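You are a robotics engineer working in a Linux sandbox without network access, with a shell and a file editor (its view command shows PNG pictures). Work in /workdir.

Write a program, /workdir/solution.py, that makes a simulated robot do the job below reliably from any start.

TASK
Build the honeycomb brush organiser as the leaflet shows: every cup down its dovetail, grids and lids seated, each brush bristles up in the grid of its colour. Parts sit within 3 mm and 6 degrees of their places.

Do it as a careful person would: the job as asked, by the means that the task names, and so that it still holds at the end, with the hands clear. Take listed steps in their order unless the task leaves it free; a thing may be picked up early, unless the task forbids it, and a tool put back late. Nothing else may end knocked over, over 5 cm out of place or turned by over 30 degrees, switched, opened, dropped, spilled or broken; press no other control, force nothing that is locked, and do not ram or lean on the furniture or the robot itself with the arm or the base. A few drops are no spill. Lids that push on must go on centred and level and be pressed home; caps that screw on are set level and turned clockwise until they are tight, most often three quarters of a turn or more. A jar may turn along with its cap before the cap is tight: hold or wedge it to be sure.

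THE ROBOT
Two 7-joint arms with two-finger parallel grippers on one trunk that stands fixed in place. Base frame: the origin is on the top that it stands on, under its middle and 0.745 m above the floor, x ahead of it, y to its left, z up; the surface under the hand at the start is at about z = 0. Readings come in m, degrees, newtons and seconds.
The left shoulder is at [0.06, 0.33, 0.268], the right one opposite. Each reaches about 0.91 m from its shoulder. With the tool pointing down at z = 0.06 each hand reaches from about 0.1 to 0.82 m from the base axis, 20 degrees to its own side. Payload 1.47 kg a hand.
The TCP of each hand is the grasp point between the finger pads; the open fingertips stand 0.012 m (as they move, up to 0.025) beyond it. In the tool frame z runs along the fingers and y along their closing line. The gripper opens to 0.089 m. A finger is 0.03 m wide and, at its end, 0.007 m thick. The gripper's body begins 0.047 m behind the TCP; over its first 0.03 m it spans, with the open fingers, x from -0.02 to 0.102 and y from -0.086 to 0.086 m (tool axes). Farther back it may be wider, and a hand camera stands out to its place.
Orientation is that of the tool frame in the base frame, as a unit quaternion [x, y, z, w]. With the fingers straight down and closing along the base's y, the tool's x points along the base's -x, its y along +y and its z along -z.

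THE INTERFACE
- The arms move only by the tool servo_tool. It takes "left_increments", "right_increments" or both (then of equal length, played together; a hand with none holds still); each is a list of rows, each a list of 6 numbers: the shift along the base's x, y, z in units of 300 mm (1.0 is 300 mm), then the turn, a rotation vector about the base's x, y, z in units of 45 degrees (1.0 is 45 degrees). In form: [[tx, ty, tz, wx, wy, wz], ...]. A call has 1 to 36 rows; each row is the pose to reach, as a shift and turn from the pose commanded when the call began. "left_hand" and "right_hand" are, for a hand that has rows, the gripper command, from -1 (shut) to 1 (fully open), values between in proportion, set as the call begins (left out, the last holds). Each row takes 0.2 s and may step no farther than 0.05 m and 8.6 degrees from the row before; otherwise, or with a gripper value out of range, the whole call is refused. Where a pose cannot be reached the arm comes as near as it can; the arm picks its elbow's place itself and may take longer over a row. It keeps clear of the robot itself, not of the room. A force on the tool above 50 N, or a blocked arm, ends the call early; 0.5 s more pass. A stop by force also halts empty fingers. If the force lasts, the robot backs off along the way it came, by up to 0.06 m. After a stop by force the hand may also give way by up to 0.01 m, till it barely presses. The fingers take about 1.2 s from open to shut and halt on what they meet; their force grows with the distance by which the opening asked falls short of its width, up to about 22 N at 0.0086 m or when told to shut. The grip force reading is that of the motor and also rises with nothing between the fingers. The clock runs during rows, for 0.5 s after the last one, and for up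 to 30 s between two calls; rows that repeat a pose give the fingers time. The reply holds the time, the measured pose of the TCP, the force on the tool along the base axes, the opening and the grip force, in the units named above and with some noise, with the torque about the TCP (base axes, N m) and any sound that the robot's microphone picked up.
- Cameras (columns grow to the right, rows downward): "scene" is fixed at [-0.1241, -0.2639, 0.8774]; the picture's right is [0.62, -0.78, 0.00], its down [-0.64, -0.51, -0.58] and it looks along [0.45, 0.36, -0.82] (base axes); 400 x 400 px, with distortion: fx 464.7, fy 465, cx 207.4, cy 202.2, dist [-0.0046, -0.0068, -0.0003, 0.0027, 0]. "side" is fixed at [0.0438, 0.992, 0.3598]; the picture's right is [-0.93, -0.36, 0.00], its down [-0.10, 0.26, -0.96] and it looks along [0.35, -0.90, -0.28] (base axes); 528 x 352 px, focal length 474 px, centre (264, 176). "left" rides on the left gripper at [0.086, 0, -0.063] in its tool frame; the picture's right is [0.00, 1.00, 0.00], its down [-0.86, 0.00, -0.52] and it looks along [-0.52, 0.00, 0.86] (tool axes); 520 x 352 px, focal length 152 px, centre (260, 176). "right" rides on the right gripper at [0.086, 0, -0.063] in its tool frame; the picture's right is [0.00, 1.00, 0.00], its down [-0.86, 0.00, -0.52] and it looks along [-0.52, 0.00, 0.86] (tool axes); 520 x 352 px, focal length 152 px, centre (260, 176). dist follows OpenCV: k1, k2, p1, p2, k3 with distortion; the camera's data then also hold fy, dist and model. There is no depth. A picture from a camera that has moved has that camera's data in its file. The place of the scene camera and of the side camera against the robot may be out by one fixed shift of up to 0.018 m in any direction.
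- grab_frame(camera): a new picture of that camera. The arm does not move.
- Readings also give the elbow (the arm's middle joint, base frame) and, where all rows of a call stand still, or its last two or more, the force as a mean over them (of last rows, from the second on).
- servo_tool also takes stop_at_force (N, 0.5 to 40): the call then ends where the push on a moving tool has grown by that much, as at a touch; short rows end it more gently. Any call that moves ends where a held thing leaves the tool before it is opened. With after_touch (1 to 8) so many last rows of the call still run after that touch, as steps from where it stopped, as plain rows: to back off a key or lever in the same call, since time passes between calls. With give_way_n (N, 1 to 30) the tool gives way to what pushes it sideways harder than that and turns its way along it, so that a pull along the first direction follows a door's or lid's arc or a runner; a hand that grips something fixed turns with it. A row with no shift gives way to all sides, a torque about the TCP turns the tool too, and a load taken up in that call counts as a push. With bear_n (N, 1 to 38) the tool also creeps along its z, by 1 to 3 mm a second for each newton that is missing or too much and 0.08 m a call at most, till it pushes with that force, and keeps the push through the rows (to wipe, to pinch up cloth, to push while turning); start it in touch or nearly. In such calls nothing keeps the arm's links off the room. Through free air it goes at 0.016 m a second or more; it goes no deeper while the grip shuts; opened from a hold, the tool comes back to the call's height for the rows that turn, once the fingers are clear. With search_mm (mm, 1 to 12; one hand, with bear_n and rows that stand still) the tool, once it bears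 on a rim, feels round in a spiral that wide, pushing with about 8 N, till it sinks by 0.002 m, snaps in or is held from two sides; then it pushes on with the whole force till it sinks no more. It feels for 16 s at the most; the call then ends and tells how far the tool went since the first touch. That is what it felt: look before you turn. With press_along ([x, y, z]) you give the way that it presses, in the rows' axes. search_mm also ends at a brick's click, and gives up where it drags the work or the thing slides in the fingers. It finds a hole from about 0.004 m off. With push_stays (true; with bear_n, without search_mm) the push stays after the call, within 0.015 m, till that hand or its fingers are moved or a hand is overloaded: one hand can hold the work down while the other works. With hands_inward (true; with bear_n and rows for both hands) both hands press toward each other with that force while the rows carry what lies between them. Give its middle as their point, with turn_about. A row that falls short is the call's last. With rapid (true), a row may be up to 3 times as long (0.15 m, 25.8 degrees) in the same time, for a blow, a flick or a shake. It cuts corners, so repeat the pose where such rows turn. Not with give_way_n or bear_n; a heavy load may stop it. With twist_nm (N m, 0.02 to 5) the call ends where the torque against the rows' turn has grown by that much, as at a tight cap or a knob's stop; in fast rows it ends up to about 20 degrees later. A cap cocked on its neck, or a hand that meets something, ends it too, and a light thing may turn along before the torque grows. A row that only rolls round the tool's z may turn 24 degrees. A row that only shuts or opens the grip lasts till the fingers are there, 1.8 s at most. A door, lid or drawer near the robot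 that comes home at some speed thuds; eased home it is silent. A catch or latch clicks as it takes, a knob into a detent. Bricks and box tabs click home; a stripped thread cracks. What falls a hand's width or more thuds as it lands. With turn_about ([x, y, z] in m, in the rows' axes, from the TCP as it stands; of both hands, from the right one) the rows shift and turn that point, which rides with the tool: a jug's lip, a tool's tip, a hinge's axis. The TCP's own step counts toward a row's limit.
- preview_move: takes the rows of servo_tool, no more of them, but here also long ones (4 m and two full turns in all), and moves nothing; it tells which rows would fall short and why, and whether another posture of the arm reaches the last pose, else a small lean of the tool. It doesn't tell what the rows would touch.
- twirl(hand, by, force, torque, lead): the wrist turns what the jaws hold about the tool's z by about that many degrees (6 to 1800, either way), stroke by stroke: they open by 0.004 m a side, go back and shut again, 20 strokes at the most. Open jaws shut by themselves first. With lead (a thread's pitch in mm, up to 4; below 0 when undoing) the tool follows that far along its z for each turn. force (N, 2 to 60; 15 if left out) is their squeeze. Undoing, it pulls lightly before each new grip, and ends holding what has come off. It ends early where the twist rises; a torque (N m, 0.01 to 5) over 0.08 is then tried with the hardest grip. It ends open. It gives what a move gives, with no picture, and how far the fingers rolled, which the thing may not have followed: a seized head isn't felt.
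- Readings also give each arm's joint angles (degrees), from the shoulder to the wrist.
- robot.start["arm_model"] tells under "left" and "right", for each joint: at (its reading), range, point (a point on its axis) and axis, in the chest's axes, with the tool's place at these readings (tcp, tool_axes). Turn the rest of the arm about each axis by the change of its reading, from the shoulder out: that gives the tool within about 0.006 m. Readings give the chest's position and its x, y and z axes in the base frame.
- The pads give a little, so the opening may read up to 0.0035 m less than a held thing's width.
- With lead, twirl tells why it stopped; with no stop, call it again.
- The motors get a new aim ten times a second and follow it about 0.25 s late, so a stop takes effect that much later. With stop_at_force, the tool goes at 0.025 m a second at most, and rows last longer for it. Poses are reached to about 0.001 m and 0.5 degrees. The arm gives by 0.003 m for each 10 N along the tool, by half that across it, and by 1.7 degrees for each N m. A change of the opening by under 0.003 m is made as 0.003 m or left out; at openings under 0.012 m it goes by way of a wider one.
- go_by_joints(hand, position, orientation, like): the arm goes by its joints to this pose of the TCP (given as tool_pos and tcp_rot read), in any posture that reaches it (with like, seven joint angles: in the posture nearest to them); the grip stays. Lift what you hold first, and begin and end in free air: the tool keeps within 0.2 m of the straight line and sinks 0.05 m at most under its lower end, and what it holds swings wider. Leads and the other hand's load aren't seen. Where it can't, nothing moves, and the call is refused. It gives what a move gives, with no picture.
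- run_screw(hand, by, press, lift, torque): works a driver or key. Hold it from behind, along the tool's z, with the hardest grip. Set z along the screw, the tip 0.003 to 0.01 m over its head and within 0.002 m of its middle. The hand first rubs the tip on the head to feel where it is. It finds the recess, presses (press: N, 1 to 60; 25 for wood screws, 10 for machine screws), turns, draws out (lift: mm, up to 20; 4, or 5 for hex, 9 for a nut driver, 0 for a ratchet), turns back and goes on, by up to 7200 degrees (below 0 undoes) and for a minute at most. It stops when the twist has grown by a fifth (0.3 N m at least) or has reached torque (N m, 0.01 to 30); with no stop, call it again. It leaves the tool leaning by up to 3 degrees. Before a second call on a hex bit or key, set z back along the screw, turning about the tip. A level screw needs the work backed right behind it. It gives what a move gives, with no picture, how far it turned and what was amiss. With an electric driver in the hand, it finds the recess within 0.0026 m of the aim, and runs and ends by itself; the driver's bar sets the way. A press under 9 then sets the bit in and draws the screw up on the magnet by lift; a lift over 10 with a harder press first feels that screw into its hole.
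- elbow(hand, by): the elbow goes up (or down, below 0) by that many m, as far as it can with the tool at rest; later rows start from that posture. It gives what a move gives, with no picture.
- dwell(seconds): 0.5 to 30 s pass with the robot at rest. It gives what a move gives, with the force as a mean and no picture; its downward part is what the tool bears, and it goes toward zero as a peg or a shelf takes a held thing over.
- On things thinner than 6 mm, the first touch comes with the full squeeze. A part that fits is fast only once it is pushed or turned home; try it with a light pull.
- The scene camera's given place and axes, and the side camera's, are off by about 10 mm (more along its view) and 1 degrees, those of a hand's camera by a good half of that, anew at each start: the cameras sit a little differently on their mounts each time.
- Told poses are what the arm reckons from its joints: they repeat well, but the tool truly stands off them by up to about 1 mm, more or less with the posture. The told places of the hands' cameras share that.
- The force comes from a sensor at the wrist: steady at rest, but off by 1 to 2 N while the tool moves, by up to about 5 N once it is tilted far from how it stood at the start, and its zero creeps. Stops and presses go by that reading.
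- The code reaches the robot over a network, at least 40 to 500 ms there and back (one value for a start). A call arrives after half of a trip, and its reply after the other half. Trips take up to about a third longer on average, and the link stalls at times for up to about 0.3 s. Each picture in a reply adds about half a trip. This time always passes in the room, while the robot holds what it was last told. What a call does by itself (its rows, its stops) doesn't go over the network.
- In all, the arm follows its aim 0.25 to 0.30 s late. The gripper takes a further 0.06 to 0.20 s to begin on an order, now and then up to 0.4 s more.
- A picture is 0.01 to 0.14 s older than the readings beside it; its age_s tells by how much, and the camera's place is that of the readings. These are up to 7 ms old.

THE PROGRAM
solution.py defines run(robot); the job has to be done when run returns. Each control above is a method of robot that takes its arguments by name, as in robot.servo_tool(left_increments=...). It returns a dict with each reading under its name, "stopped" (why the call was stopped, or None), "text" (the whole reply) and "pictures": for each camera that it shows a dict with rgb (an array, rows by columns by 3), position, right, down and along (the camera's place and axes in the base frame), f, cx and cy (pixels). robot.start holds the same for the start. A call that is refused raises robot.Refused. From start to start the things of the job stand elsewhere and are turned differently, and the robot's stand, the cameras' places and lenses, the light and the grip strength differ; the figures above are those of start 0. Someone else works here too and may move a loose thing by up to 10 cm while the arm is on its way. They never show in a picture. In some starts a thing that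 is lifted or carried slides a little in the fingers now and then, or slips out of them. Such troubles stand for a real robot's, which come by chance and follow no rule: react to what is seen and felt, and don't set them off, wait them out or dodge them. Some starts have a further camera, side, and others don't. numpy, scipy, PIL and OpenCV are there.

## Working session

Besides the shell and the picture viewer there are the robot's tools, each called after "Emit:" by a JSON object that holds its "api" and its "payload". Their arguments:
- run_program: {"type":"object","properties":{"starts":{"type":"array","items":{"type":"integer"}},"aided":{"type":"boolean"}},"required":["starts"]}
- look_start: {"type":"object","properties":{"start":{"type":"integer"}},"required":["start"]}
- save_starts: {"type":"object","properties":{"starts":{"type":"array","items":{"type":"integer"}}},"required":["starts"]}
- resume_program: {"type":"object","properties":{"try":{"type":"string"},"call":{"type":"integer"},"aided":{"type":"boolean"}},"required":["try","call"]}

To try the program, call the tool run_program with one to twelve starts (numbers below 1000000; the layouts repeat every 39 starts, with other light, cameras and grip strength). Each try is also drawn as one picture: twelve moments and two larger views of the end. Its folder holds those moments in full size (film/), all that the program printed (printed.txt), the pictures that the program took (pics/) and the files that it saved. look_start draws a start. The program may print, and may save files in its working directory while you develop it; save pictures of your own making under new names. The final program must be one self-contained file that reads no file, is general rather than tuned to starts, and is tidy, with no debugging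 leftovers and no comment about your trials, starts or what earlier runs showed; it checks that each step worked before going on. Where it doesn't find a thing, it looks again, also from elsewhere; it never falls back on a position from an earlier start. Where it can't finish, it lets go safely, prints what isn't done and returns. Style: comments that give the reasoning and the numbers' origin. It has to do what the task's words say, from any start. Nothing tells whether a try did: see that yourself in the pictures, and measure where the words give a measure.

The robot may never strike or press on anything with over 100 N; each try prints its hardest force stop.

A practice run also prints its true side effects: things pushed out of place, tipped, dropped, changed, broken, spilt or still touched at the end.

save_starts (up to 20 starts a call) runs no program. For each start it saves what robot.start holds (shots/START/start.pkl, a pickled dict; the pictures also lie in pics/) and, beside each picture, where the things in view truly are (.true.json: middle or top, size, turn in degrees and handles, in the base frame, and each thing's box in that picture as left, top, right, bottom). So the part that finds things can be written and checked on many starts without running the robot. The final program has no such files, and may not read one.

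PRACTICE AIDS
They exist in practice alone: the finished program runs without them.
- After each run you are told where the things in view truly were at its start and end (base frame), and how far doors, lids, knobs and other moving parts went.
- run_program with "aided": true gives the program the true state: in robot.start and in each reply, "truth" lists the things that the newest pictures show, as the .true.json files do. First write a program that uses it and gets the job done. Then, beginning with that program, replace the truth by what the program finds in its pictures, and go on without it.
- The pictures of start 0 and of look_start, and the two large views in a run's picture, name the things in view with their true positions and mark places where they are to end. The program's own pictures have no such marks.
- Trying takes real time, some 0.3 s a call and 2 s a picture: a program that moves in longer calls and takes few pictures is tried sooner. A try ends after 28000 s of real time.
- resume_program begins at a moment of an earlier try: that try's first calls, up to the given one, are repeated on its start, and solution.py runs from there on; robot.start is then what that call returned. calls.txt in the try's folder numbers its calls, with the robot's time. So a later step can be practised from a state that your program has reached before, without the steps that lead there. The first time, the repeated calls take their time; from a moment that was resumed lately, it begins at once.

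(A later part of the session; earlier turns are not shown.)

```bash
cd /workdir && cat src/h_job.py | sed -n 1,360p
```

```text
# ----------------------------------------------------------------------------
# The organiser, as the leaflet shows it.
# ----------------------------------------------------------------------------
class Slot:
    """A place in the organiser, given from the part that carries it. period: the turn after which a part is alike."""

    def __init__(self, kind, base, offset, period):
        self.kind, self.base, self.offset, self.period = kind, base, offset, period
        self.thing = None

    @property
    def pose(self):
        return self.base.thing.pose @ self.offset

    @property
    def depth(self):
        """How far a part goes down from where it would land if it missed."""
        if self.kind in BRUSHES:
            return LID_TOP - self.offset[2, 3]
        return HUB_TOP - PLATE_TOP if self.kind in CUPS else PLUG

    def targets(self):
        """The part's equal poses, each with its cost. The last cup's neighbours leave the fingers no
        room to take it all the way: it is let go with its rail wholly in the dovetail."""
        if self.kind in CUPS:
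            return [(self.pose, 0)] + [(lifted(self.pose, lift), 1 + 100 * lift) for lift in (0.014, 0.017, 0.020)]
        return [(self.pose @ spin(z=turn), 0) for turn in range(0, 360, self.period)]

    def feelers(self, outward, ahead, misses):
        """The offsets at which to try for the opening, given the ways out from the hub and toward the camera."""
        if self.kind in CUPS:       # not farther out, where the rail would pass its slot by
            way, steps = outward, [(0, 0), (-1.8, 0), (0, 1.8), (0, -1.8)]
        elif self.kind in COVERS:   # a plug finds its way from 1.2 mm off; a picture errs most along the line of sight
            way, steps = ahead, [(0, 0), (-1.7, 0), (1.7, 0), (-3.4, 0), (3.4, 0), *itertools.product((-0.9, 0.9, -2.6, 2.6), (-1.5, 1.5))]
        else:                       # a hole takes a tip from 3.3 mm off; after a first miss, the tip is measured again
            way, steps = ahead, [(0, 0), (3.5, 0), (-3.5, 0), (0, 3.5), (0, -3.5)][:5 if misses else 1]
        return [(heading(bearing(way)) * along + heading(bearing(way) + 90) * across) / 1000 for along, across in steps]

    def distance(self, place):
        """How far the middle of a part at place is from where it belongs."""
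        middle = UP * SHAPES[self.kind].middle[2]
        return np.linalg.norm(apply(place, middle) - apply(self.pose, middle))

    def settle(self, views, others):
        """Fit a part within the play that it has in this place. From a single start, the fit might
        take the inner edge of a cup's 2.5 mm wall for the outer."""
        shape, lean = SHAPES[self.kind], 1 if self.kind in BRUSHES else 0.01
        starts = [self.pose @ shift(*aside) for aside in [(0, 0), *polygon(0.002, 4)]]
        fits = [refine(shape, start, views, others, (1, 1, 0.01, lean, lean, 1.5), NARROW) for start in starts]
        fits = [fit for fit in fits if self.distance(fit.pose) < 0.004] or [judge(shape, self.pose, views, others)]
        return max(fits, key=lambda fit: fit.support - 15 * self.distance(fit.pose))    # the nearer, in a near tie

    def seat(self, thing):
        self.thing, thing.slot = thing, self

    def vacate(self):
        self.thing.slot, self.thing = None, None


def leaflet_steps(stand):
    """The leaflet's steps, each a list of slots. Angles are about the hub: 0 is to the right, 90 the back."""
    root = Slot("stand", None, None, 60)
    root.seat(stand)
    cups = {angle: Slot(kind, root, spin(z=angle) @ shift(SEAT_RADIUS, 0, PLATE_TOP) @ spin(z=180), 360)
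            for kind, angles in (("tall", (60, 120)), ("medium", (0, 180)), ("low", (240, 300))) for angle in angles}
    covers = [Slot(kind, cups[angle], shift(z=CUP_HEIGHT[cups[angle].kind] - PLUG) @ spin(z=180 - angle), 60 if kind == "lid" else 120)
              for kind, angle in (("lid", 240), ("lid", 300), ("lid", 0), ("lid", 180), ("black grid", 120), ("purple grid", 60))]
    floor = CUP_FLOOR + PLUG - CUP_HEIGHT["tall"]
    brushes = [Slot(grid.kind.replace("grid", "brush"), grid, pose(heading(hole) * HOLE_RING + UP * floor), 15)
               for grid in covers[4:] for hole in HOLE_ANGLES]
    return [[slot for slot in cups.values() if slot.kind == kind] for kind in CUPS] + [covers, brushes]


def resting_places(thing, spots):
    """Poses, with their costs, in which a part can be put down to be taken anew: upright if the hand
    can manage it, else as near to that as will do, and not turned as it was the last times."""
    if thing.kind in CUPS:      # on its side, it lies on a flat other than the rail's
        ways = [(0, 0, 0)] + [(90, roll, 4) for roll in (60, 120, 180, 240, 300) if tilt_of(thing.pose) > 45]
    elif thing.kind in COVERS:  # from 60 degrees it drops back onto its plug; at 72 it stands on edge, at 141 on its knob
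        ways = [(0, 0, 0)] + [(tilt, roll, tilt / 15) for tilt in (25, 45, 60, 72, 141) for roll in range(0, 360, 30)
                              if tilt < tilt_of(thing.pose) + 5]
    else:
        ways = [(90, roll, 0) for roll in range(0, 360, 15)]
    places = []
    for (rank, spot), (tilt, roll, cost), yaw in itertools.product(enumerate(spots), ways, range(0, 360, 45)):
        place = pose(spot, rotation((0, 0, yaw)) @ rotation((0, tilt, 0)) @ rotation((0, 0, roll))) @ shift(*-thing.shape.middle)
        cost += 0.3 * rank + 2 * sum(gap_between(place, earlier)[1] < 25 for earlier in thing.rested)
        places.append((lifted(place, -apply(place, thing.shape.skin)[:, 2].min()), cost))
    return places


# ----------------------------------------------------------------------------
# The job.
# ----------------------------------------------------------------------------
TRIES = 9           # for one slot; putting a part down to take it anew counts as one
ROUNDS = 3          # of building and inspecting
TOUCH = 5           # N: well above the 1 to 2 N by which the reading is off in motion


class Job:
    def __init__(self, robot):
        self.arms = [Arm(robot, "left"), Arm(robot, "right")]
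        self.world = World()
        self.planner = Planner(self.world, self.arms)
        self.busy = self.arms[1]    # the one arm that is not at rest
        self.steps, self.doubtful = [], []
        self.scans = 0
        self.lost_at = None         # where a part was last known that has gone from there

    # Getting about.
    def use(self, arm):
        if arm is not self.busy:
            self.travel(self.planner.rests[self.busy])
            self.busy = arm

    def move(self, arm, goal, near):
        """Swing the arm to goal, in a posture near the given one."""
        self.use(arm)
        joints = arm.solve(goal, near)
        stops = arm.allows(joints) and self.planner.route(arm, goal, joints)
        log("travel", arm.name, show(goal), np.round(joints).astype(int).tolist() if stops else None, stops and len(stops)) #DEV
        if not stops:
            raise Unreachable("the %s arm has no clear way to its goal" % arm.name)
        for stop in stops[:-1]:
            arm.swing(arm.forward(stop)[0], stop)
        arm.swing(goal, joints)

    def travel(self, station, goal=None):
        """Go to a station, or to a goal above it; one that proves out of reach is not planned for again."""
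        try:
            self.move(station.arm, station.tool if goal is None else goal, station.joints)
        except Unreachable:
            self.planner.refused.append(station)
            raise

    def rise(self, arm, stand_off=0.0):
        """Draw the hand back along its fingers, then lift it above the things."""
        backed = arm.aim @ shift(z=-stand_off)
        goal = self.planner.above(backed, arm.gap, self.planner.space(arm.held), load_of(arm.held, arm.grasp))
        if stand_off:
            arm.glide(backed, 0.06)
        if gap_between(goal, backed)[0] > 0.002:
            arm.glide(goal, 0.1)

    def peek(self, arm, point, height, back, sides, pitch):
        """A picture from a viewpoint, as a list: empty if the arm cannot get there."""
        station = self.planner.viewpoint(arm, point, height, back, sides, pitch)
        with contextlib.suppress(Unreachable):
            if station:
                self.travel(station)
                return [arm.look()]
        return []

    def look_round(self, arm, point, count=3, back=0.08, pitch=5):
        """Pictures of a point from several sides. The lens is wide: the hand need not come nearer than 0.26 m to its foot."""
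        way = (point - arm.shoulder) * (1, 1, 0)
        point = point + unit(way) * max(0, 0.26 - np.linalg.norm(way))
        outward = bearing(way) + 25 * (self.scans % 3)
        sides = np.linspace(-120, 120, count) * (1 if (arm.joints[6] > 0) == (arm.name == "right") else -1)
        return [view for side in sides
                for view in self.peek(arm, point, 0.25, back, outward + side + np.array([0, 25, -25]), pitch)]

    def look_over(self, arm, point):
        """The same from above and then aslant, which shows heights and how the brushes lean."""
        return self.look_round(arm, point, 3) + self.look_round(arm, point, 4, 0.17, -15)

    def nearer_arm(self, point):
        return self.busy if self.busy.held else self.arms[int(point[1] < -0.05)]

    # Finding things.
    def scan(self, arm):
        """Pictures from 0.3 m up, in a zigzag over the arm's half of the table. Each new scan takes other places."""
        ys = np.arange(0.1, 0.7, 0.08) if arm.name == "left" else np.arange(-0.36, 0.1, 0.08)
        views = []
        for k, y in enumerate(ys + 0.02 * (self.scans // 2)):
            point = np.array([0.25 if (k + self.scans) % 2 else 0.41, y, 0])
            views += self.peek(arm, point, 0.3, 0, bearing(arm.shoulder - point) + np.array([35, -35, 80, -80]), 15)
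        return views

    def calibrate(self, arm, middle, views):
        """Take the hub from four sides and slants, and fit the camera's place on the hand to that."""
        outward = bearing(middle - arm.shoulder)
        for side, pitch, back, height in ((120, 10, 0.02, 0.29), (40, -25, 0.07, 0.23), (-40, 0, 0.05, 0.275), (-120, -25, 0.09, 0.23)):
            side *= 1 if arm.name == "left" else -1
            # Where the robot itself is in the way, the view is turned a little or taken from farther out.
            for aside, turn in itertools.product(((0, 0, 0), (0.05, 0, 0), (0.05, -0.05, 0), (0.1, -0.05, 0)), (0, 30, -30)):
                taken = self.peek(arm, middle + aside, height, back, [outward + side + turn], pitch)
                views += taken
                if taken:
                    break
        fits = [(view, find_stand([view], middle, 0.025)) for view in views
                if view.arm is arm and np.linalg.norm((view.camera[:3, 3] - middle)[:2]) < 0.2]
        sightings = [(view, fit.pose) for view, fit in fits if fit]
        if len(sightings) < 2:
            raise Setback("the %s camera does not see the stand well enough" % arm.name)
        if self.world.stand:
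            fit = calibrate(arm, sightings, self.world.stand.pose, 0.7)
        else:
            start = upright(np.median([place[:3, 3] for _, place in sightings], axis=0) * (1, 1, 0), yaw_of(sightings[-1][1]))
            fit = calibrate(arm, sightings, start, 10)
        log("calibrated", arm.name, len(sightings), "%.2f" % fit.support, show(fit.pose), diff(np.eye(4), arm.camera_error)) #DEV
        if fit.support < 0.45:
            arm.camera_error = np.eye(4)
            raise Setback("the %s camera's views of the stand do not agree" % arm.name)
        return fit.pose

    def survey(self):
        """Find the stand, calibrate both cameras on it, and find the leaflet and the parts."""
        left, right = self.arms
        self.world.things.clear()
        self.world.stand = None
        views = self.scan(left)
        fits = [find_stand([view], view.camera[:3, 3], 0.16) for view in views if view.camera[1, 3] < 0.45]
        fit = max(filter(None, fits), key=lambda fit: fit.support * np.sqrt(fit.seen), default=None)
        if not fit:
            raise Setback("the stand is not in sight")
        place = self.calibrate(left, fit.pose[:3, 3] * (1, 1, 0), views)
        # The stand is alike from six sides. Its back, for the tall cups, is the side away from the robot.
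        self.world.stand = self.world.add("stand", like_turn(place, spin(z=-90)))
        views += self.scan(right)
        self.calibrate(right, place[:3, 3], views)
        leaflet = find_leaflet(views)
        if not leaflet:
            raise Setback("the leaflet is not in sight")
        self.world.add("leaflet", leaflet.pose)
        self.world.note_bare_table(views)
        self.steps = leaflet_steps(self.world.stand)
        self.world.seek(views, CUPS + COVERS)
        self.report() #DEV
        brushes = self.world.of_kind(*BRUSHES)
        if brushes and any(map(self.world.missing, BRUSHES)):     # in their rack they hide each other
            self.search_near(np.mean([brush.middle for brush in brushes], axis=0), ())
        if any(map(self.world.missing, KIT)):
            self.search_table(CUPS + COVERS)

    def report(self): #DEV
        log("world", "; ".join(t.kind + show(t.pose) + (str(t.votes.round().astype(int).tolist()) if t.kind in CUPS else "") for t in self.world.things), "missing", [k for k in KIT if self.world.missing(k)]) #DEV

    def search_table(self, may_lie):
        self.scans += 1
        views = [view for arm in (self.busy, self.planner.other(self.busy)) for view in self.scan(arm)]
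        self.world.review(views)
        self.world.seek(views, may_lie)
        self.report() #DEV

    def search_near(self, point, may_lie=KIT):
        """Look for missing parts round a point: someone may have moved one by 0.1 m, or it fell there."""
        views = self.look_round(self.nearer_arm(point), point, 4)
        self.world.review(views)
        self.world.seek(views, may_lie, np.maximum(point[:2] - 0.15, TABLE[0]), np.minimum(point[:2] + 0.15, TABLE[1]))
        self.report() #DEV

    def lose(self, thing, why):
        self.world.things.remove(thing)
        self.lost_at = thing.middle
        raise Setback("the %s %s" % (thing.kind, why))

    def sight(self, arm, thing):
        """Settle a loose part's pose in a new picture."""
        view, others, before = arm.look(), self.world.bodies(thing), thing.pose
        slack = (2, 2, 1, 1.5, 1.5, 0.01) if thing.kind in BRUSHES else (3, 3, 2, 3, 3, 4)
        fit = refine(fitting_shape(thing.kind), thing.pose, [view], others, slack)
        log("sight", thing.kind, "%.2f %d" % (fit.support, fit.seen), "like %.2f" % likeness(thing.kind, fit.pose, [view], others), diff(before, fit.pose)) #DEV
        if fit.support < REFUTED:
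            self.lose(thing, "is not where it was")
        # One picture tells a thin rod's distance to 1 mm, half as well as the earlier ones from several sides.
        if thing.kind not in BRUSHES or np.linalg.norm(apply(fit.pose, thing.shape.middle) - thing.middle) > 0.0025:
            thing.pose = fit.pose
        if thing.kind in CUPS:
            thing.weigh([view], others)
            log("rail", thing.votes.round().astype(int).tolist()) #DEV
        if gap_between(before, thing.pose)[1] > 20:
            raise Setback("the %s is turned otherwise than it seemed" % thing.kind)

    def study(self, cup):
        """Make sure of a cup's rail and mouth: look along one that lies, and from all round if doubt remains."""
        arm, others = self.nearer_arm(cup.middle), self.world.bodies(cup)
        for end in (0, 180) if lies(cup.pose) else ():
            sides = bearing(cup.pose[:3, 2]) % 180 + end + np.array([0, 20, -20, 40, -40])
            cup.weigh(self.peek(arm, cup.middle, 0.2, 0.19, sides, -15), others)
            log("ends", show(cup.pose), cup.votes.round().astype(int).tolist()) #DEV
        if cup.in_doubt:
            cup.weigh(self.look_round(arm, cup.middle), others)
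            log("more rail", cup.votes.round().astype(int).tolist()) #DEV

    def follow_stand(self, arm, view):
        if not self.world.track_stand([view]):
            self.rise(arm)
            self.world.track_stand(self.look_round(arm, self.world.stand.pose[:3, 3]), search_round=True)
            raise Setback("the stand is not where it was")

    def sight_held(self, arm, view):
        """Measure how the part sits in the fingers. Tells whether that is sure; a brush's tip has to be where expected."""
        thing, grasp = arm.held, arm.grasp
        if arm.gap < grasp.width - 0.005:
            raise Setback("the fingers have closed further")
        if thing.kind in BRUSHES and not grasp.firm:     # held square on, it lies along the picture's edge
            return False
        before = view.tool @ inverse(grasp.taken) #DEV
        if thing.kind in BRUSHES:
            thing.pose, tip = fit_held_brush(thing.shape, view, grasp.tool)
            sure = tip is not None and abs(tip) < 0.002
        else:
            # Each fit starts anew from how the part was taken, so that the pictures' errors do not add up.
            fit, slid = fit_held(thing.shape, view, grasp.taken, 5 if thing.kind in COVERS else 0.7)
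            thing.pose, sure = fit.pose, fit.support > REFUTED
            if slid:
                grasp.taken = inverse(fit.pose) @ view.tool
                log("slid") #DEV
        log("held", thing.kind, diff(inverse(view.tool) @ before, inverse(view.tool) @ thing.pose), truly(thing)) #DEV
        grasp.tool = inverse(thing.pose) @ view.tool
        return sure

    def show_held(self, arm):
        """Hold the part at other places until it stands out against what lies behind it. Tells whether it did."""
        start, joints, sure = arm.aim, arm.joints, False
        aside = np.cross(UP, start[:3, 0])
        for rise, across in ((0.04, 0), (0.02, 0.05), (0.02, -0.05), (0.08, 0), (0.06, 0.1), (0.06, -0.1)):
            with contextlib.suppress(Unreachable):
                if not sure:
                    self.move(arm, pose(UP * rise + unit(aside) * across) @ start, joints)
                    sure = self.sight_held(arm, arm.look())
        self.move(arm, start, joints)
        return sure

    # Taking and leaving parts.
    def pick(self, thing, grasp, station):
        arm = station.arm

        def backed():
            return thing.pose @ grasp.tool @ shift(z=-grasp.stand_off)

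        self.travel(station, self.planner.above(lifted(backed(), 0.04), grasp.opening, self.planner.space()))
        arm.set_gap(grasp.opening)
        self.sight(arm, thing)
        if not arm.can_follow([backed(), thing.pose @ grasp.tool]):
            self.planner.refused.append(station)
            raise Unreachable("the %s hand cannot get down to the %s" % (arm.name, thing.kind))
        arm.glide(backed(), 0.1)
        self.sight(arm, thing)
        if gap_between(arm.tool, backed())[0] > 0.0015:
            arm.glide(backed())
        left = arm.probe(thing.pose @ grasp.tool, TOUCH)
        log("down", diff(thing.pose @ grasp.tool, arm.tool), arm.force) #DEV
        if left > 0.003:
            self.rise(arm, grasp.stand_off)
            self.lose(thing, "or something beside it stopped the fingers")
        arm.set_gap(0)
        log("grip %.4f" % arm.gap, arm.force) #DEV
        if not -0.0045 < arm.gap - grasp.width < 0.003:     # the pads give by up to 3.5 mm
            arm.set_gap(grasp.opening)
            self.rise(arm, grasp.stand_off)
            self.lose(thing, "is not between the fingers")
        # The jaws centre the part, whatever the pictures said.
        held = inverse(arm.tool) @ thing.pose
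        held[1, 3] = inverse(grasp.tool)[1, 3]
        held[:3, :3] = grasp.tool[:3, :3].T
        arm.held, arm.grasp = thing, copy.copy(grasp)
```

```bash
cd /workdir && cat src/h_job.py | sed -n 360,700p
```

```text
        arm.held, arm.grasp = thing, copy.copy(grasp)
        arm.grasp.tool = arm.grasp.taken = inverse(held)
        self.rise(arm)

    def let_go(self, arm):
        thing, grasp = arm.held, arm.grasp
        thing.pose = arm.tool @ inverse(grasp.tool)
        arm.held = None
        arm.set_gap(grasp.width + RELEASE)
        self.rise(arm, grasp.stand_off)
        return thing

    def way_to_rest(self, thing, slot):
        """The way to a free spot of the table: if it can be had, to one from which the part can be taken
        on to its slot; else to one at which it can be stood up; else to any."""
        space = self.planner.space(thing)
        places = [(place, cost) for place, cost in resting_places(thing, self.world.free_spots(thing))
                  if thing.kind not in BRUSHES or space.round_points(apply(place, thing.shape.skin[::4]), 0.03) > 0.02]
        goals = [([place for place in places if tilt_of(place[0]) < 1][:16], False)]
        if slot and slot.kind == thing.kind:
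            goals.insert(0, (slot.targets(), True))
        for targets, firm in goals:
            holds = self.planner.holds(thing, targets, firm)
            way = holds and self.planner.transfer([thing], places, self.busy, False, holds)
            if way:
                return way
        return self.planner.transfer([thing], places, self.busy, False)

    def shove(self, thing, station, push):
        arm = station.arm
        self.travel(station, self.planner.above(station.tool, 0, self.planner.space()))
        arm.set_gap(0)
        if arm.probe(station.tool, 3) < 0.003:
            arm.probe(pose(push) @ station.tool, 3)
        self.rise(arm)
        self.lose(thing, "had to be pushed into the open")

    def put_down(self, arm, slot=None):
        thing, way = arm.held, self.way_to_rest(arm.held, slot)
        if not way:
            raise Setback("there is no spot to put the %s down" % thing.kind)
        _, grasp, _, _, station = way
        place = station.tool @ inverse(grasp.tool)
        log("put down", thing.kind, show(place)) #DEV
        self.travel(station, self.planner.above(station.tool, arm.gap, self.planner.space(thing), load_of(thing, grasp)))
        sure = self.sight_held(arm, arm.look())
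        station.check(place @ grasp.tool)
        if sure:
            arm.glide(lifted(place @ grasp.tool, 0.025), 0.1)
        arm.probe(lifted(place @ grasp.tool, -0.001), 3)
        self.let_go(arm)
        thing.rested.append(place)
        self.sight(arm, thing)

    def aim_at(self, arm, slot):
        """Measure the held part and its place in one picture, so that the camera's errors cancel."""
        view = arm.look()
        sure = self.sight_held(arm, view)
        self.follow_stand(arm, view)
        base = slot.base.thing
        if base is not self.world.stand:
            fit = slot.base.settle([view], self.world.bodies(base))
            log("base %.2f %d" % (fit.support, fit.seen), diff(base.pose, fit.pose), truly(Thing(base.kind, fit.pose))) #DEV
            if fit.support > PLAUSIBLE and fit.seen > 15:
                # A grid is seen so much aslant that the picture is worth no more than the knowledge of its seat.
                base.pose = between(slot.base.pose, fit.pose, 0.5 if slot.kind in BRUSHES else 1)
        return sure

    def insert(self, slot, k, station, misses):
        arm = station.arm
        thing, space = arm.held, self.planner.space(arm.held)
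        lift = slot.targets()[k][0][2, 3] - slot.pose[2, 3]

        def over(height, out=0.0):
            """The tool's pose with the part at height above its seat, and that far out from the hub."""
            outward = unit((slot.pose - self.world.stand.pose)[:3, 3] * (1, 1, 0))
            return pose(UP * (height - lift) + outward * out) @ slot.targets()[k][0] @ arm.grasp.tool

        self.travel(station, self.planner.above(station.tool, arm.gap, space, load_of(thing, arm.grasp)))
        if not (self.aim_at(arm, slot) or self.show_held(arm) or thing.kind in BRUSHES):
            raise Setback("the %s does not show in the fingers as it should" % thing.kind)
        station.check(over(lift))
        # Wait just above what borders on the way down; a cover, higher, so as not to hide its cup.
        wait = space.top(slot.pose[:3, 3], 0.009 if slot.kind in BRUSHES else 0.036) + 0.007 - slot.pose[2, 3]
        wait = max(wait, 0.042 * (slot.kind in COVERS))
        # A neighbour may lean 3 mm into the way. So cups and covers come down farther out, and move in at the last.
        out = 0.006 * (slot.kind not in BRUSHES)
        if not arm.can_follow([over(wait, out), over(lift)]):
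            self.planner.refused.append(station)
            raise Unreachable("the %s hand cannot get down to the stand" % arm.name)
        for _ in range(3):
            arm.glide(over(wait, out), 0.08)
            self.aim_at(arm, slot)
            station.check(over(lift))
            distance, angle = gap_between(arm.tool, over(wait, out))
            if distance < 0.002 and angle < 1.5:
                break
        entry = slot.depth + 0.006
        if arm.probe(over(entry, out), TOUCH) > 0.004:
            raise Setback("something is in the way of the %s" % thing.kind)
        for aside in slot.feelers(unit((over(0, 1) - over(0))[:3, 3]), arm.aim[:3, 0], misses):
            arm.settle(pose(aside) @ over(entry))
            log("entry", np.round(aside * 1000, 1), diff(over(entry), arm.tool), arm.force) #DEV
            if (self.lower_brush if slot.kind in BRUSHES else self.push_home)(arm, slot, over(lift)):
                break
            arm.glide(lifted(arm.aim, over(entry)[2, 3] - arm.aim[2, 3]))
        else:
            raise Setback("the %s does not find its way in" % thing.kind)
        self.let_go(arm)
        view = arm.look()
        self.follow_stand(arm, view)
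        # Taking a part out again is the greater risk, so one picture alone does not condemn it.
        if not (self.is_seated(thing, slot, [view]) or self.is_seated(thing, slot, self.look_over(arm, thing.middle))):
            thing.votes[:], self.lost_at = 0, thing.middle
            raise Setback("the %s is not seated" % thing.kind)
        slot.seat(thing)

    def push_home(self, arm, slot, seat):
        """Lower a cup or cover until it bears, with the tool about at seat. False if it does not enter."""
        def short():
            return arm.tool[2, 3] - seat[2, 3]

        def height():
            return (arm.tool @ inverse(arm.grasp.tool))[2, 3] - slot.pose[2, 3]

        def guided():
            """A cup with its whole rail in the dovetail slides home by itself, however it binds in the hand."""
            return slot.kind in CUPS and height() < HUB_TOP - PLATE_TOP - RAIL_TOP + 0.003

        def lower(force, **options):
            arm.probe(lifted(arm.aim, seat[2, 3] - beyond - arm.aim[2, 3]), force, **options)
            log("lower", force, diff(seat, arm.tool), arm.force) #DEV

        # One camera judges heights to 3 mm. So aim that far past the seat, unless the part is to be let go above it.
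        beyond = 0.003 * (height() - short() < 0.005)
        lower(TOUCH)
        if height() > slot.depth - 0.003:
            lower(2 * TOUCH)        # enough for a chamfer to push a cup along its play
        if height() > slot.depth - 0.003:
            return False
        # What has entered and rubs is pushed harder, the hand yielding sideways so that it does not bind.
        if short() > 0.0015 or slot.kind in COVERS:
            lower(12, give_way_n=2)
        if short() > 0.003 and not guided():
            lower(25, give_way_n=2)
        if short() > 0.0045 and slot.kind in COVERS:     # it has only dipped in on one side
            return False
        if short() > 0.0045 and not guided() or np.linalg.norm((arm.tool - seat)[:2, 3]) > 0.005:
            raise Setback("the %s does not go down into its place" % slot.kind)
        return True

    def lower_brush(self, arm, slot, seat):
        """Lower a brush onto the cup's floor. False if it lands on the grid instead."""
        def lower(height, *touch, **options):
            arm.probe(lifted(arm.aim, seat[2, 3] + height - arm.aim[2, 3]), *touch, **options)
            log("lower", touch, diff(seat, arm.tool), arm.force) #DEV
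            return arm.tool[2, 3] - seat[2, 3] - height < 0.004

        # A stop takes 0.25 s. At 8 mm a second the push stays so light that the brush does not pivot in the fingers.
        if not lower(slot.depth - 0.009, 3, 0.008):
            return False
        if not (lower(0.003, TOUCH) or lower(0.003, 2 * TOUCH, give_way_n=1.5)):
            raise Setback("the %s does not go down into its place" % slot.kind)
        lower(-0.002, 2.5, 0.005)       # a brush that drops the last millimetre may come to lean
        return True

    def is_seated(self, thing, slot, views):
        """Measure a part against its place. Once in, its fit holds it within 1.5 mm, and the pictures add up to 2.5 mm."""
        others, brush = self.world.bodies(thing), thing.kind in BRUSHES
        # It lies anywhere between where it was let go and its seat.
        fall = thing.pose[2, 3] - slot.pose[2, 3]
        free = max((refine(thing.shape, lifted(thing.pose, -drop), views, others, (2, 2, 3, 3, 3, 0.01 if brush else 3))
                    for drop in np.linspace(fall, 0, int(abs(fall) / 0.004) + 1)), key=lambda fit: fit.support)
        home = slot.settle(views, others)
        angle = tilt_of(free.pose) if brush else gap_between(like_turn(free.pose, slot.pose, slot.period), slot.pose)[1]
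        near = slot.distance(free.pose) < 0.004 and angle < 5
        middle = shift(*thing.shape.middle * UP) #DEV
        log("seated?", thing.kind, "%.2f %d" % (free.support, free.seen), diff(slot.pose @ middle, like_turn(free.pose, slot.pose, slot.period) @ middle), "home %.2f" % home.support, diff(slot.pose @ middle, home.pose @ middle)) #DEV
        # A fit that strays counts only if it is clearly the better. Thin brushes, which hide each other, bear least.
        seated = max(home.support, free.support) > PLAUSIBLE - 0.1 * brush and (near or home.support > free.support - 0.06)
        if seated and thing.kind in CUPS:   # it has to be mouth up, and a rail that shows on an outer side is not in the dovetail
            rail = sum(rail_votes(thing.kind, home.pose, view, others) for view in views)
            mouth = sum(mouth_vote(thing.kind, home.pose, view, others) for view in views)
            log("rail after", rail.round().astype(int).tolist(), "mouth %.0f" % mouth) #DEV
            seated = rail[2:5].max() < SURE and mouth > -SURE / 2
        if seated or free.support > PLAUSIBLE:
            thing.pose = (home if seated else free).pose
        return seated

    # The order of work.
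    def in_the_way(self, slot):
        """Loose parts that lie in a slot or over it."""
        reach = 0.012 if slot.kind in BRUSHES else 0.036
        return [thing for thing in self.world.loose() if thing is not self.busy.held
                and np.hypot(*(thing.skin - slot.pose[:3, 3]).T[:2]).min() < reach]

    def fetch(self, slot):
        """Take a part for the slot; failing that, one that has to be put elsewhere first."""
        if self.lost_at is not None:
            point, self.lost_at = self.lost_at, None
            self.search_near(point)
        for thing in self.in_the_way(slot):     # one that slipped, or was doubted, may be in its place after all
            if thing.kind == slot.kind and self.is_seated(thing, slot, self.look_over(self.arms[0], thing.middle)):
                return slot.seat(thing)
        if not self.world.loose(slot.kind):
            self.search_table([slot.kind])
        parts, blockers = self.world.loose(slot.kind), self.in_the_way(slot)
        if not parts:
            raise Setback("no %s is in sight" % slot.kind)
        for cup in parts if slot.kind in CUPS else ():
            self.study(cup)
        way = self.planner.transfer([part for part in parts if set(blockers) <= {part}], slot.targets(), self.busy)
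        for thing in blockers + parts:
            way = way or self.way_to_rest(thing, slot)
        for thing in [] if way else blockers + parts:
            push = (lies(thing.pose) or thing.kind not in BRUSHES) and self.planner.shove(thing)
            if push:
                log("SHOVE", thing.kind, show(thing.pose), show(push[0].tool), push[1]) #DEV
                self.shove(thing, *push)
        for thing in self.world.loose(*CUPS, *COVERS):      # a neighbour may be what leaves no room
            if thing not in parts and min(np.linalg.norm(thing.middle - part.middle) for part in parts) < 0.1:
                way = way or self.way_to_rest(thing, slot)
        if not way:
            self.search_near(parts[0].middle)
            raise Setback("no grasp fits a %s" % slot.kind)
        thing, grasp, station, _, end = way
        log("PICK", thing.kind, show(thing.pose), station.arm.name, "grasp", show(grasp.tool @ spin(x=180)), "cost %.1f %.1f %.1f" % (grasp.cost, station.cost, end.cost), "F" * int(station.joints[5] < 0), "to", show(end.tool @ inverse(grasp.tool))) #DEV
        self.pick(thing, grasp, station)

    def deliver(self, slot, misses):
        """Fit the held part. Where that is not on, or has failed again and again, put it down to take it anew."""
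        arm = self.busy
        way = (arm.held.kind == slot.kind and misses < 4 and not self.in_the_way(slot)
               and self.planner.transfer([arm.held], slot.targets(), arm))
        if way:
            self.insert(slot, way[3], way[4], misses)
        else:
            self.put_down(arm, slot)

    def recover(self):
        """After a setback: learn whether the hand still holds its part, and lift it clear."""
        arm = self.busy
        if arm.held:
            arm.set_gap(0)
            if arm.gap < 0.004:
                self.world.things.remove(arm.held)
                self.lost_at, arm.held = arm.tool[:3, 3], None
                print("The part has slipped out of the fingers.")
        self.rise(arm)

    def attempt(self, step):
        try:
            step()
            return True
        except (Setback, ValueError) as setback:    # a fit that has nothing to go by fails with the latter
            print("Setback: %s." % setback)
            if isinstance(setback, ValueError): print("CRASH", _tb.format_exc()) #DEV
            self.count = getattr(self, "count", 0) + 1 #DEV
            if self.count > 14 + 5 * sum(_DROPS.values()): raise SystemError("dev abort") #DEV
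        try:
            self.recover()
        except Setback as setback:
            print("Setback: %s." % setback)
        return False

    def fill(self, slot):
        misses = 0
        for _ in range(TRIES):
            if slot.thing or not slot.base.thing:
                return
            if not self.busy.held:
                misses = 0
                self.attempt(lambda: self.fetch(slot))
            if self.busy.held:
                misses += not self.attempt(lambda: self.deliver(slot, misses))

    def slots(self):
        return [slot for step in self.steps for slot in step]

    def inspect(self):
        """Look the organiser over from all round, and take up again what is out of its place."""
        middle = self.world.stand.pose[:3, 3]
        views = self.look_over(self.arms[0], middle)
        if not (self.world.track_stand(views) or self.world.track_stand(views, search_round=True)):
            raise Setback("the stand is not where it was")
        self.doubtful = []
        for slot in reversed(self.slots()):
            thing = slot.thing
            if (thing and judge(thing.shape, thing.pose, views, self.world.bodies(thing)).seen > 25
                    and not self.is_seated(thing, slot, views)):
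                if any(other.thing and other.base is slot for other in self.slots()):
                    self.doubtful.append(slot)      # it carries others, which sit well
                else:
                    slot.vacate()
                    thing.votes[:], self.lost_at = 0, middle

    def empty_hand(self):
        """Put down what is held; failing a good spot, right where the hand is, by touch."""
        arm = self.busy
        for _ in range(2):
            if arm.held:
                self.attempt(lambda: self.put_down(arm))
        if arm.held:
            arm.probe(lifted(arm.aim, -lowest(arm.aim, arm.gap, load_of(arm.held, arm.grasp))), 3)
            self.let_go(arm)

    def work(self):
        for self.scans in range(3):
            if self.attempt(self.survey):
                break
        for _ in range(ROUNDS if self.steps else 0):
            for step in self.steps:
                for slot in self.planner.order([slot for slot in step if slot.base.thing and not slot.thing]):
                    self.fill(slot)
            self.attempt(self.empty_hand)
            self.attempt(self.inspect)
            if all(slot.thing for slot in self.slots()):
                break

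    def finish(self):
        self.attempt(self.recover)
        self.attempt(self.empty_hand)
        self.attempt(lambda: self.travel(self.planner.rests[self.busy]))
        undone = [slot.kind for slot in self.slots() if not slot.thing or slot in self.doubtful]
        if not self.steps:
            print("Not done: nothing is built, as the stand or the leaflet was not found.")
        elif undone:
            print("Not done: these parts are not in their places: %s." % ", ".join(undone))
        else:
            print("Done: all 18 parts are in their places.")


def run(robot):
    job = Job(robot)
    global JOB; JOB = job #DEV
    try:
        job.work()
    finally:
        job.count = -9 #DEV
        job.finish()
```

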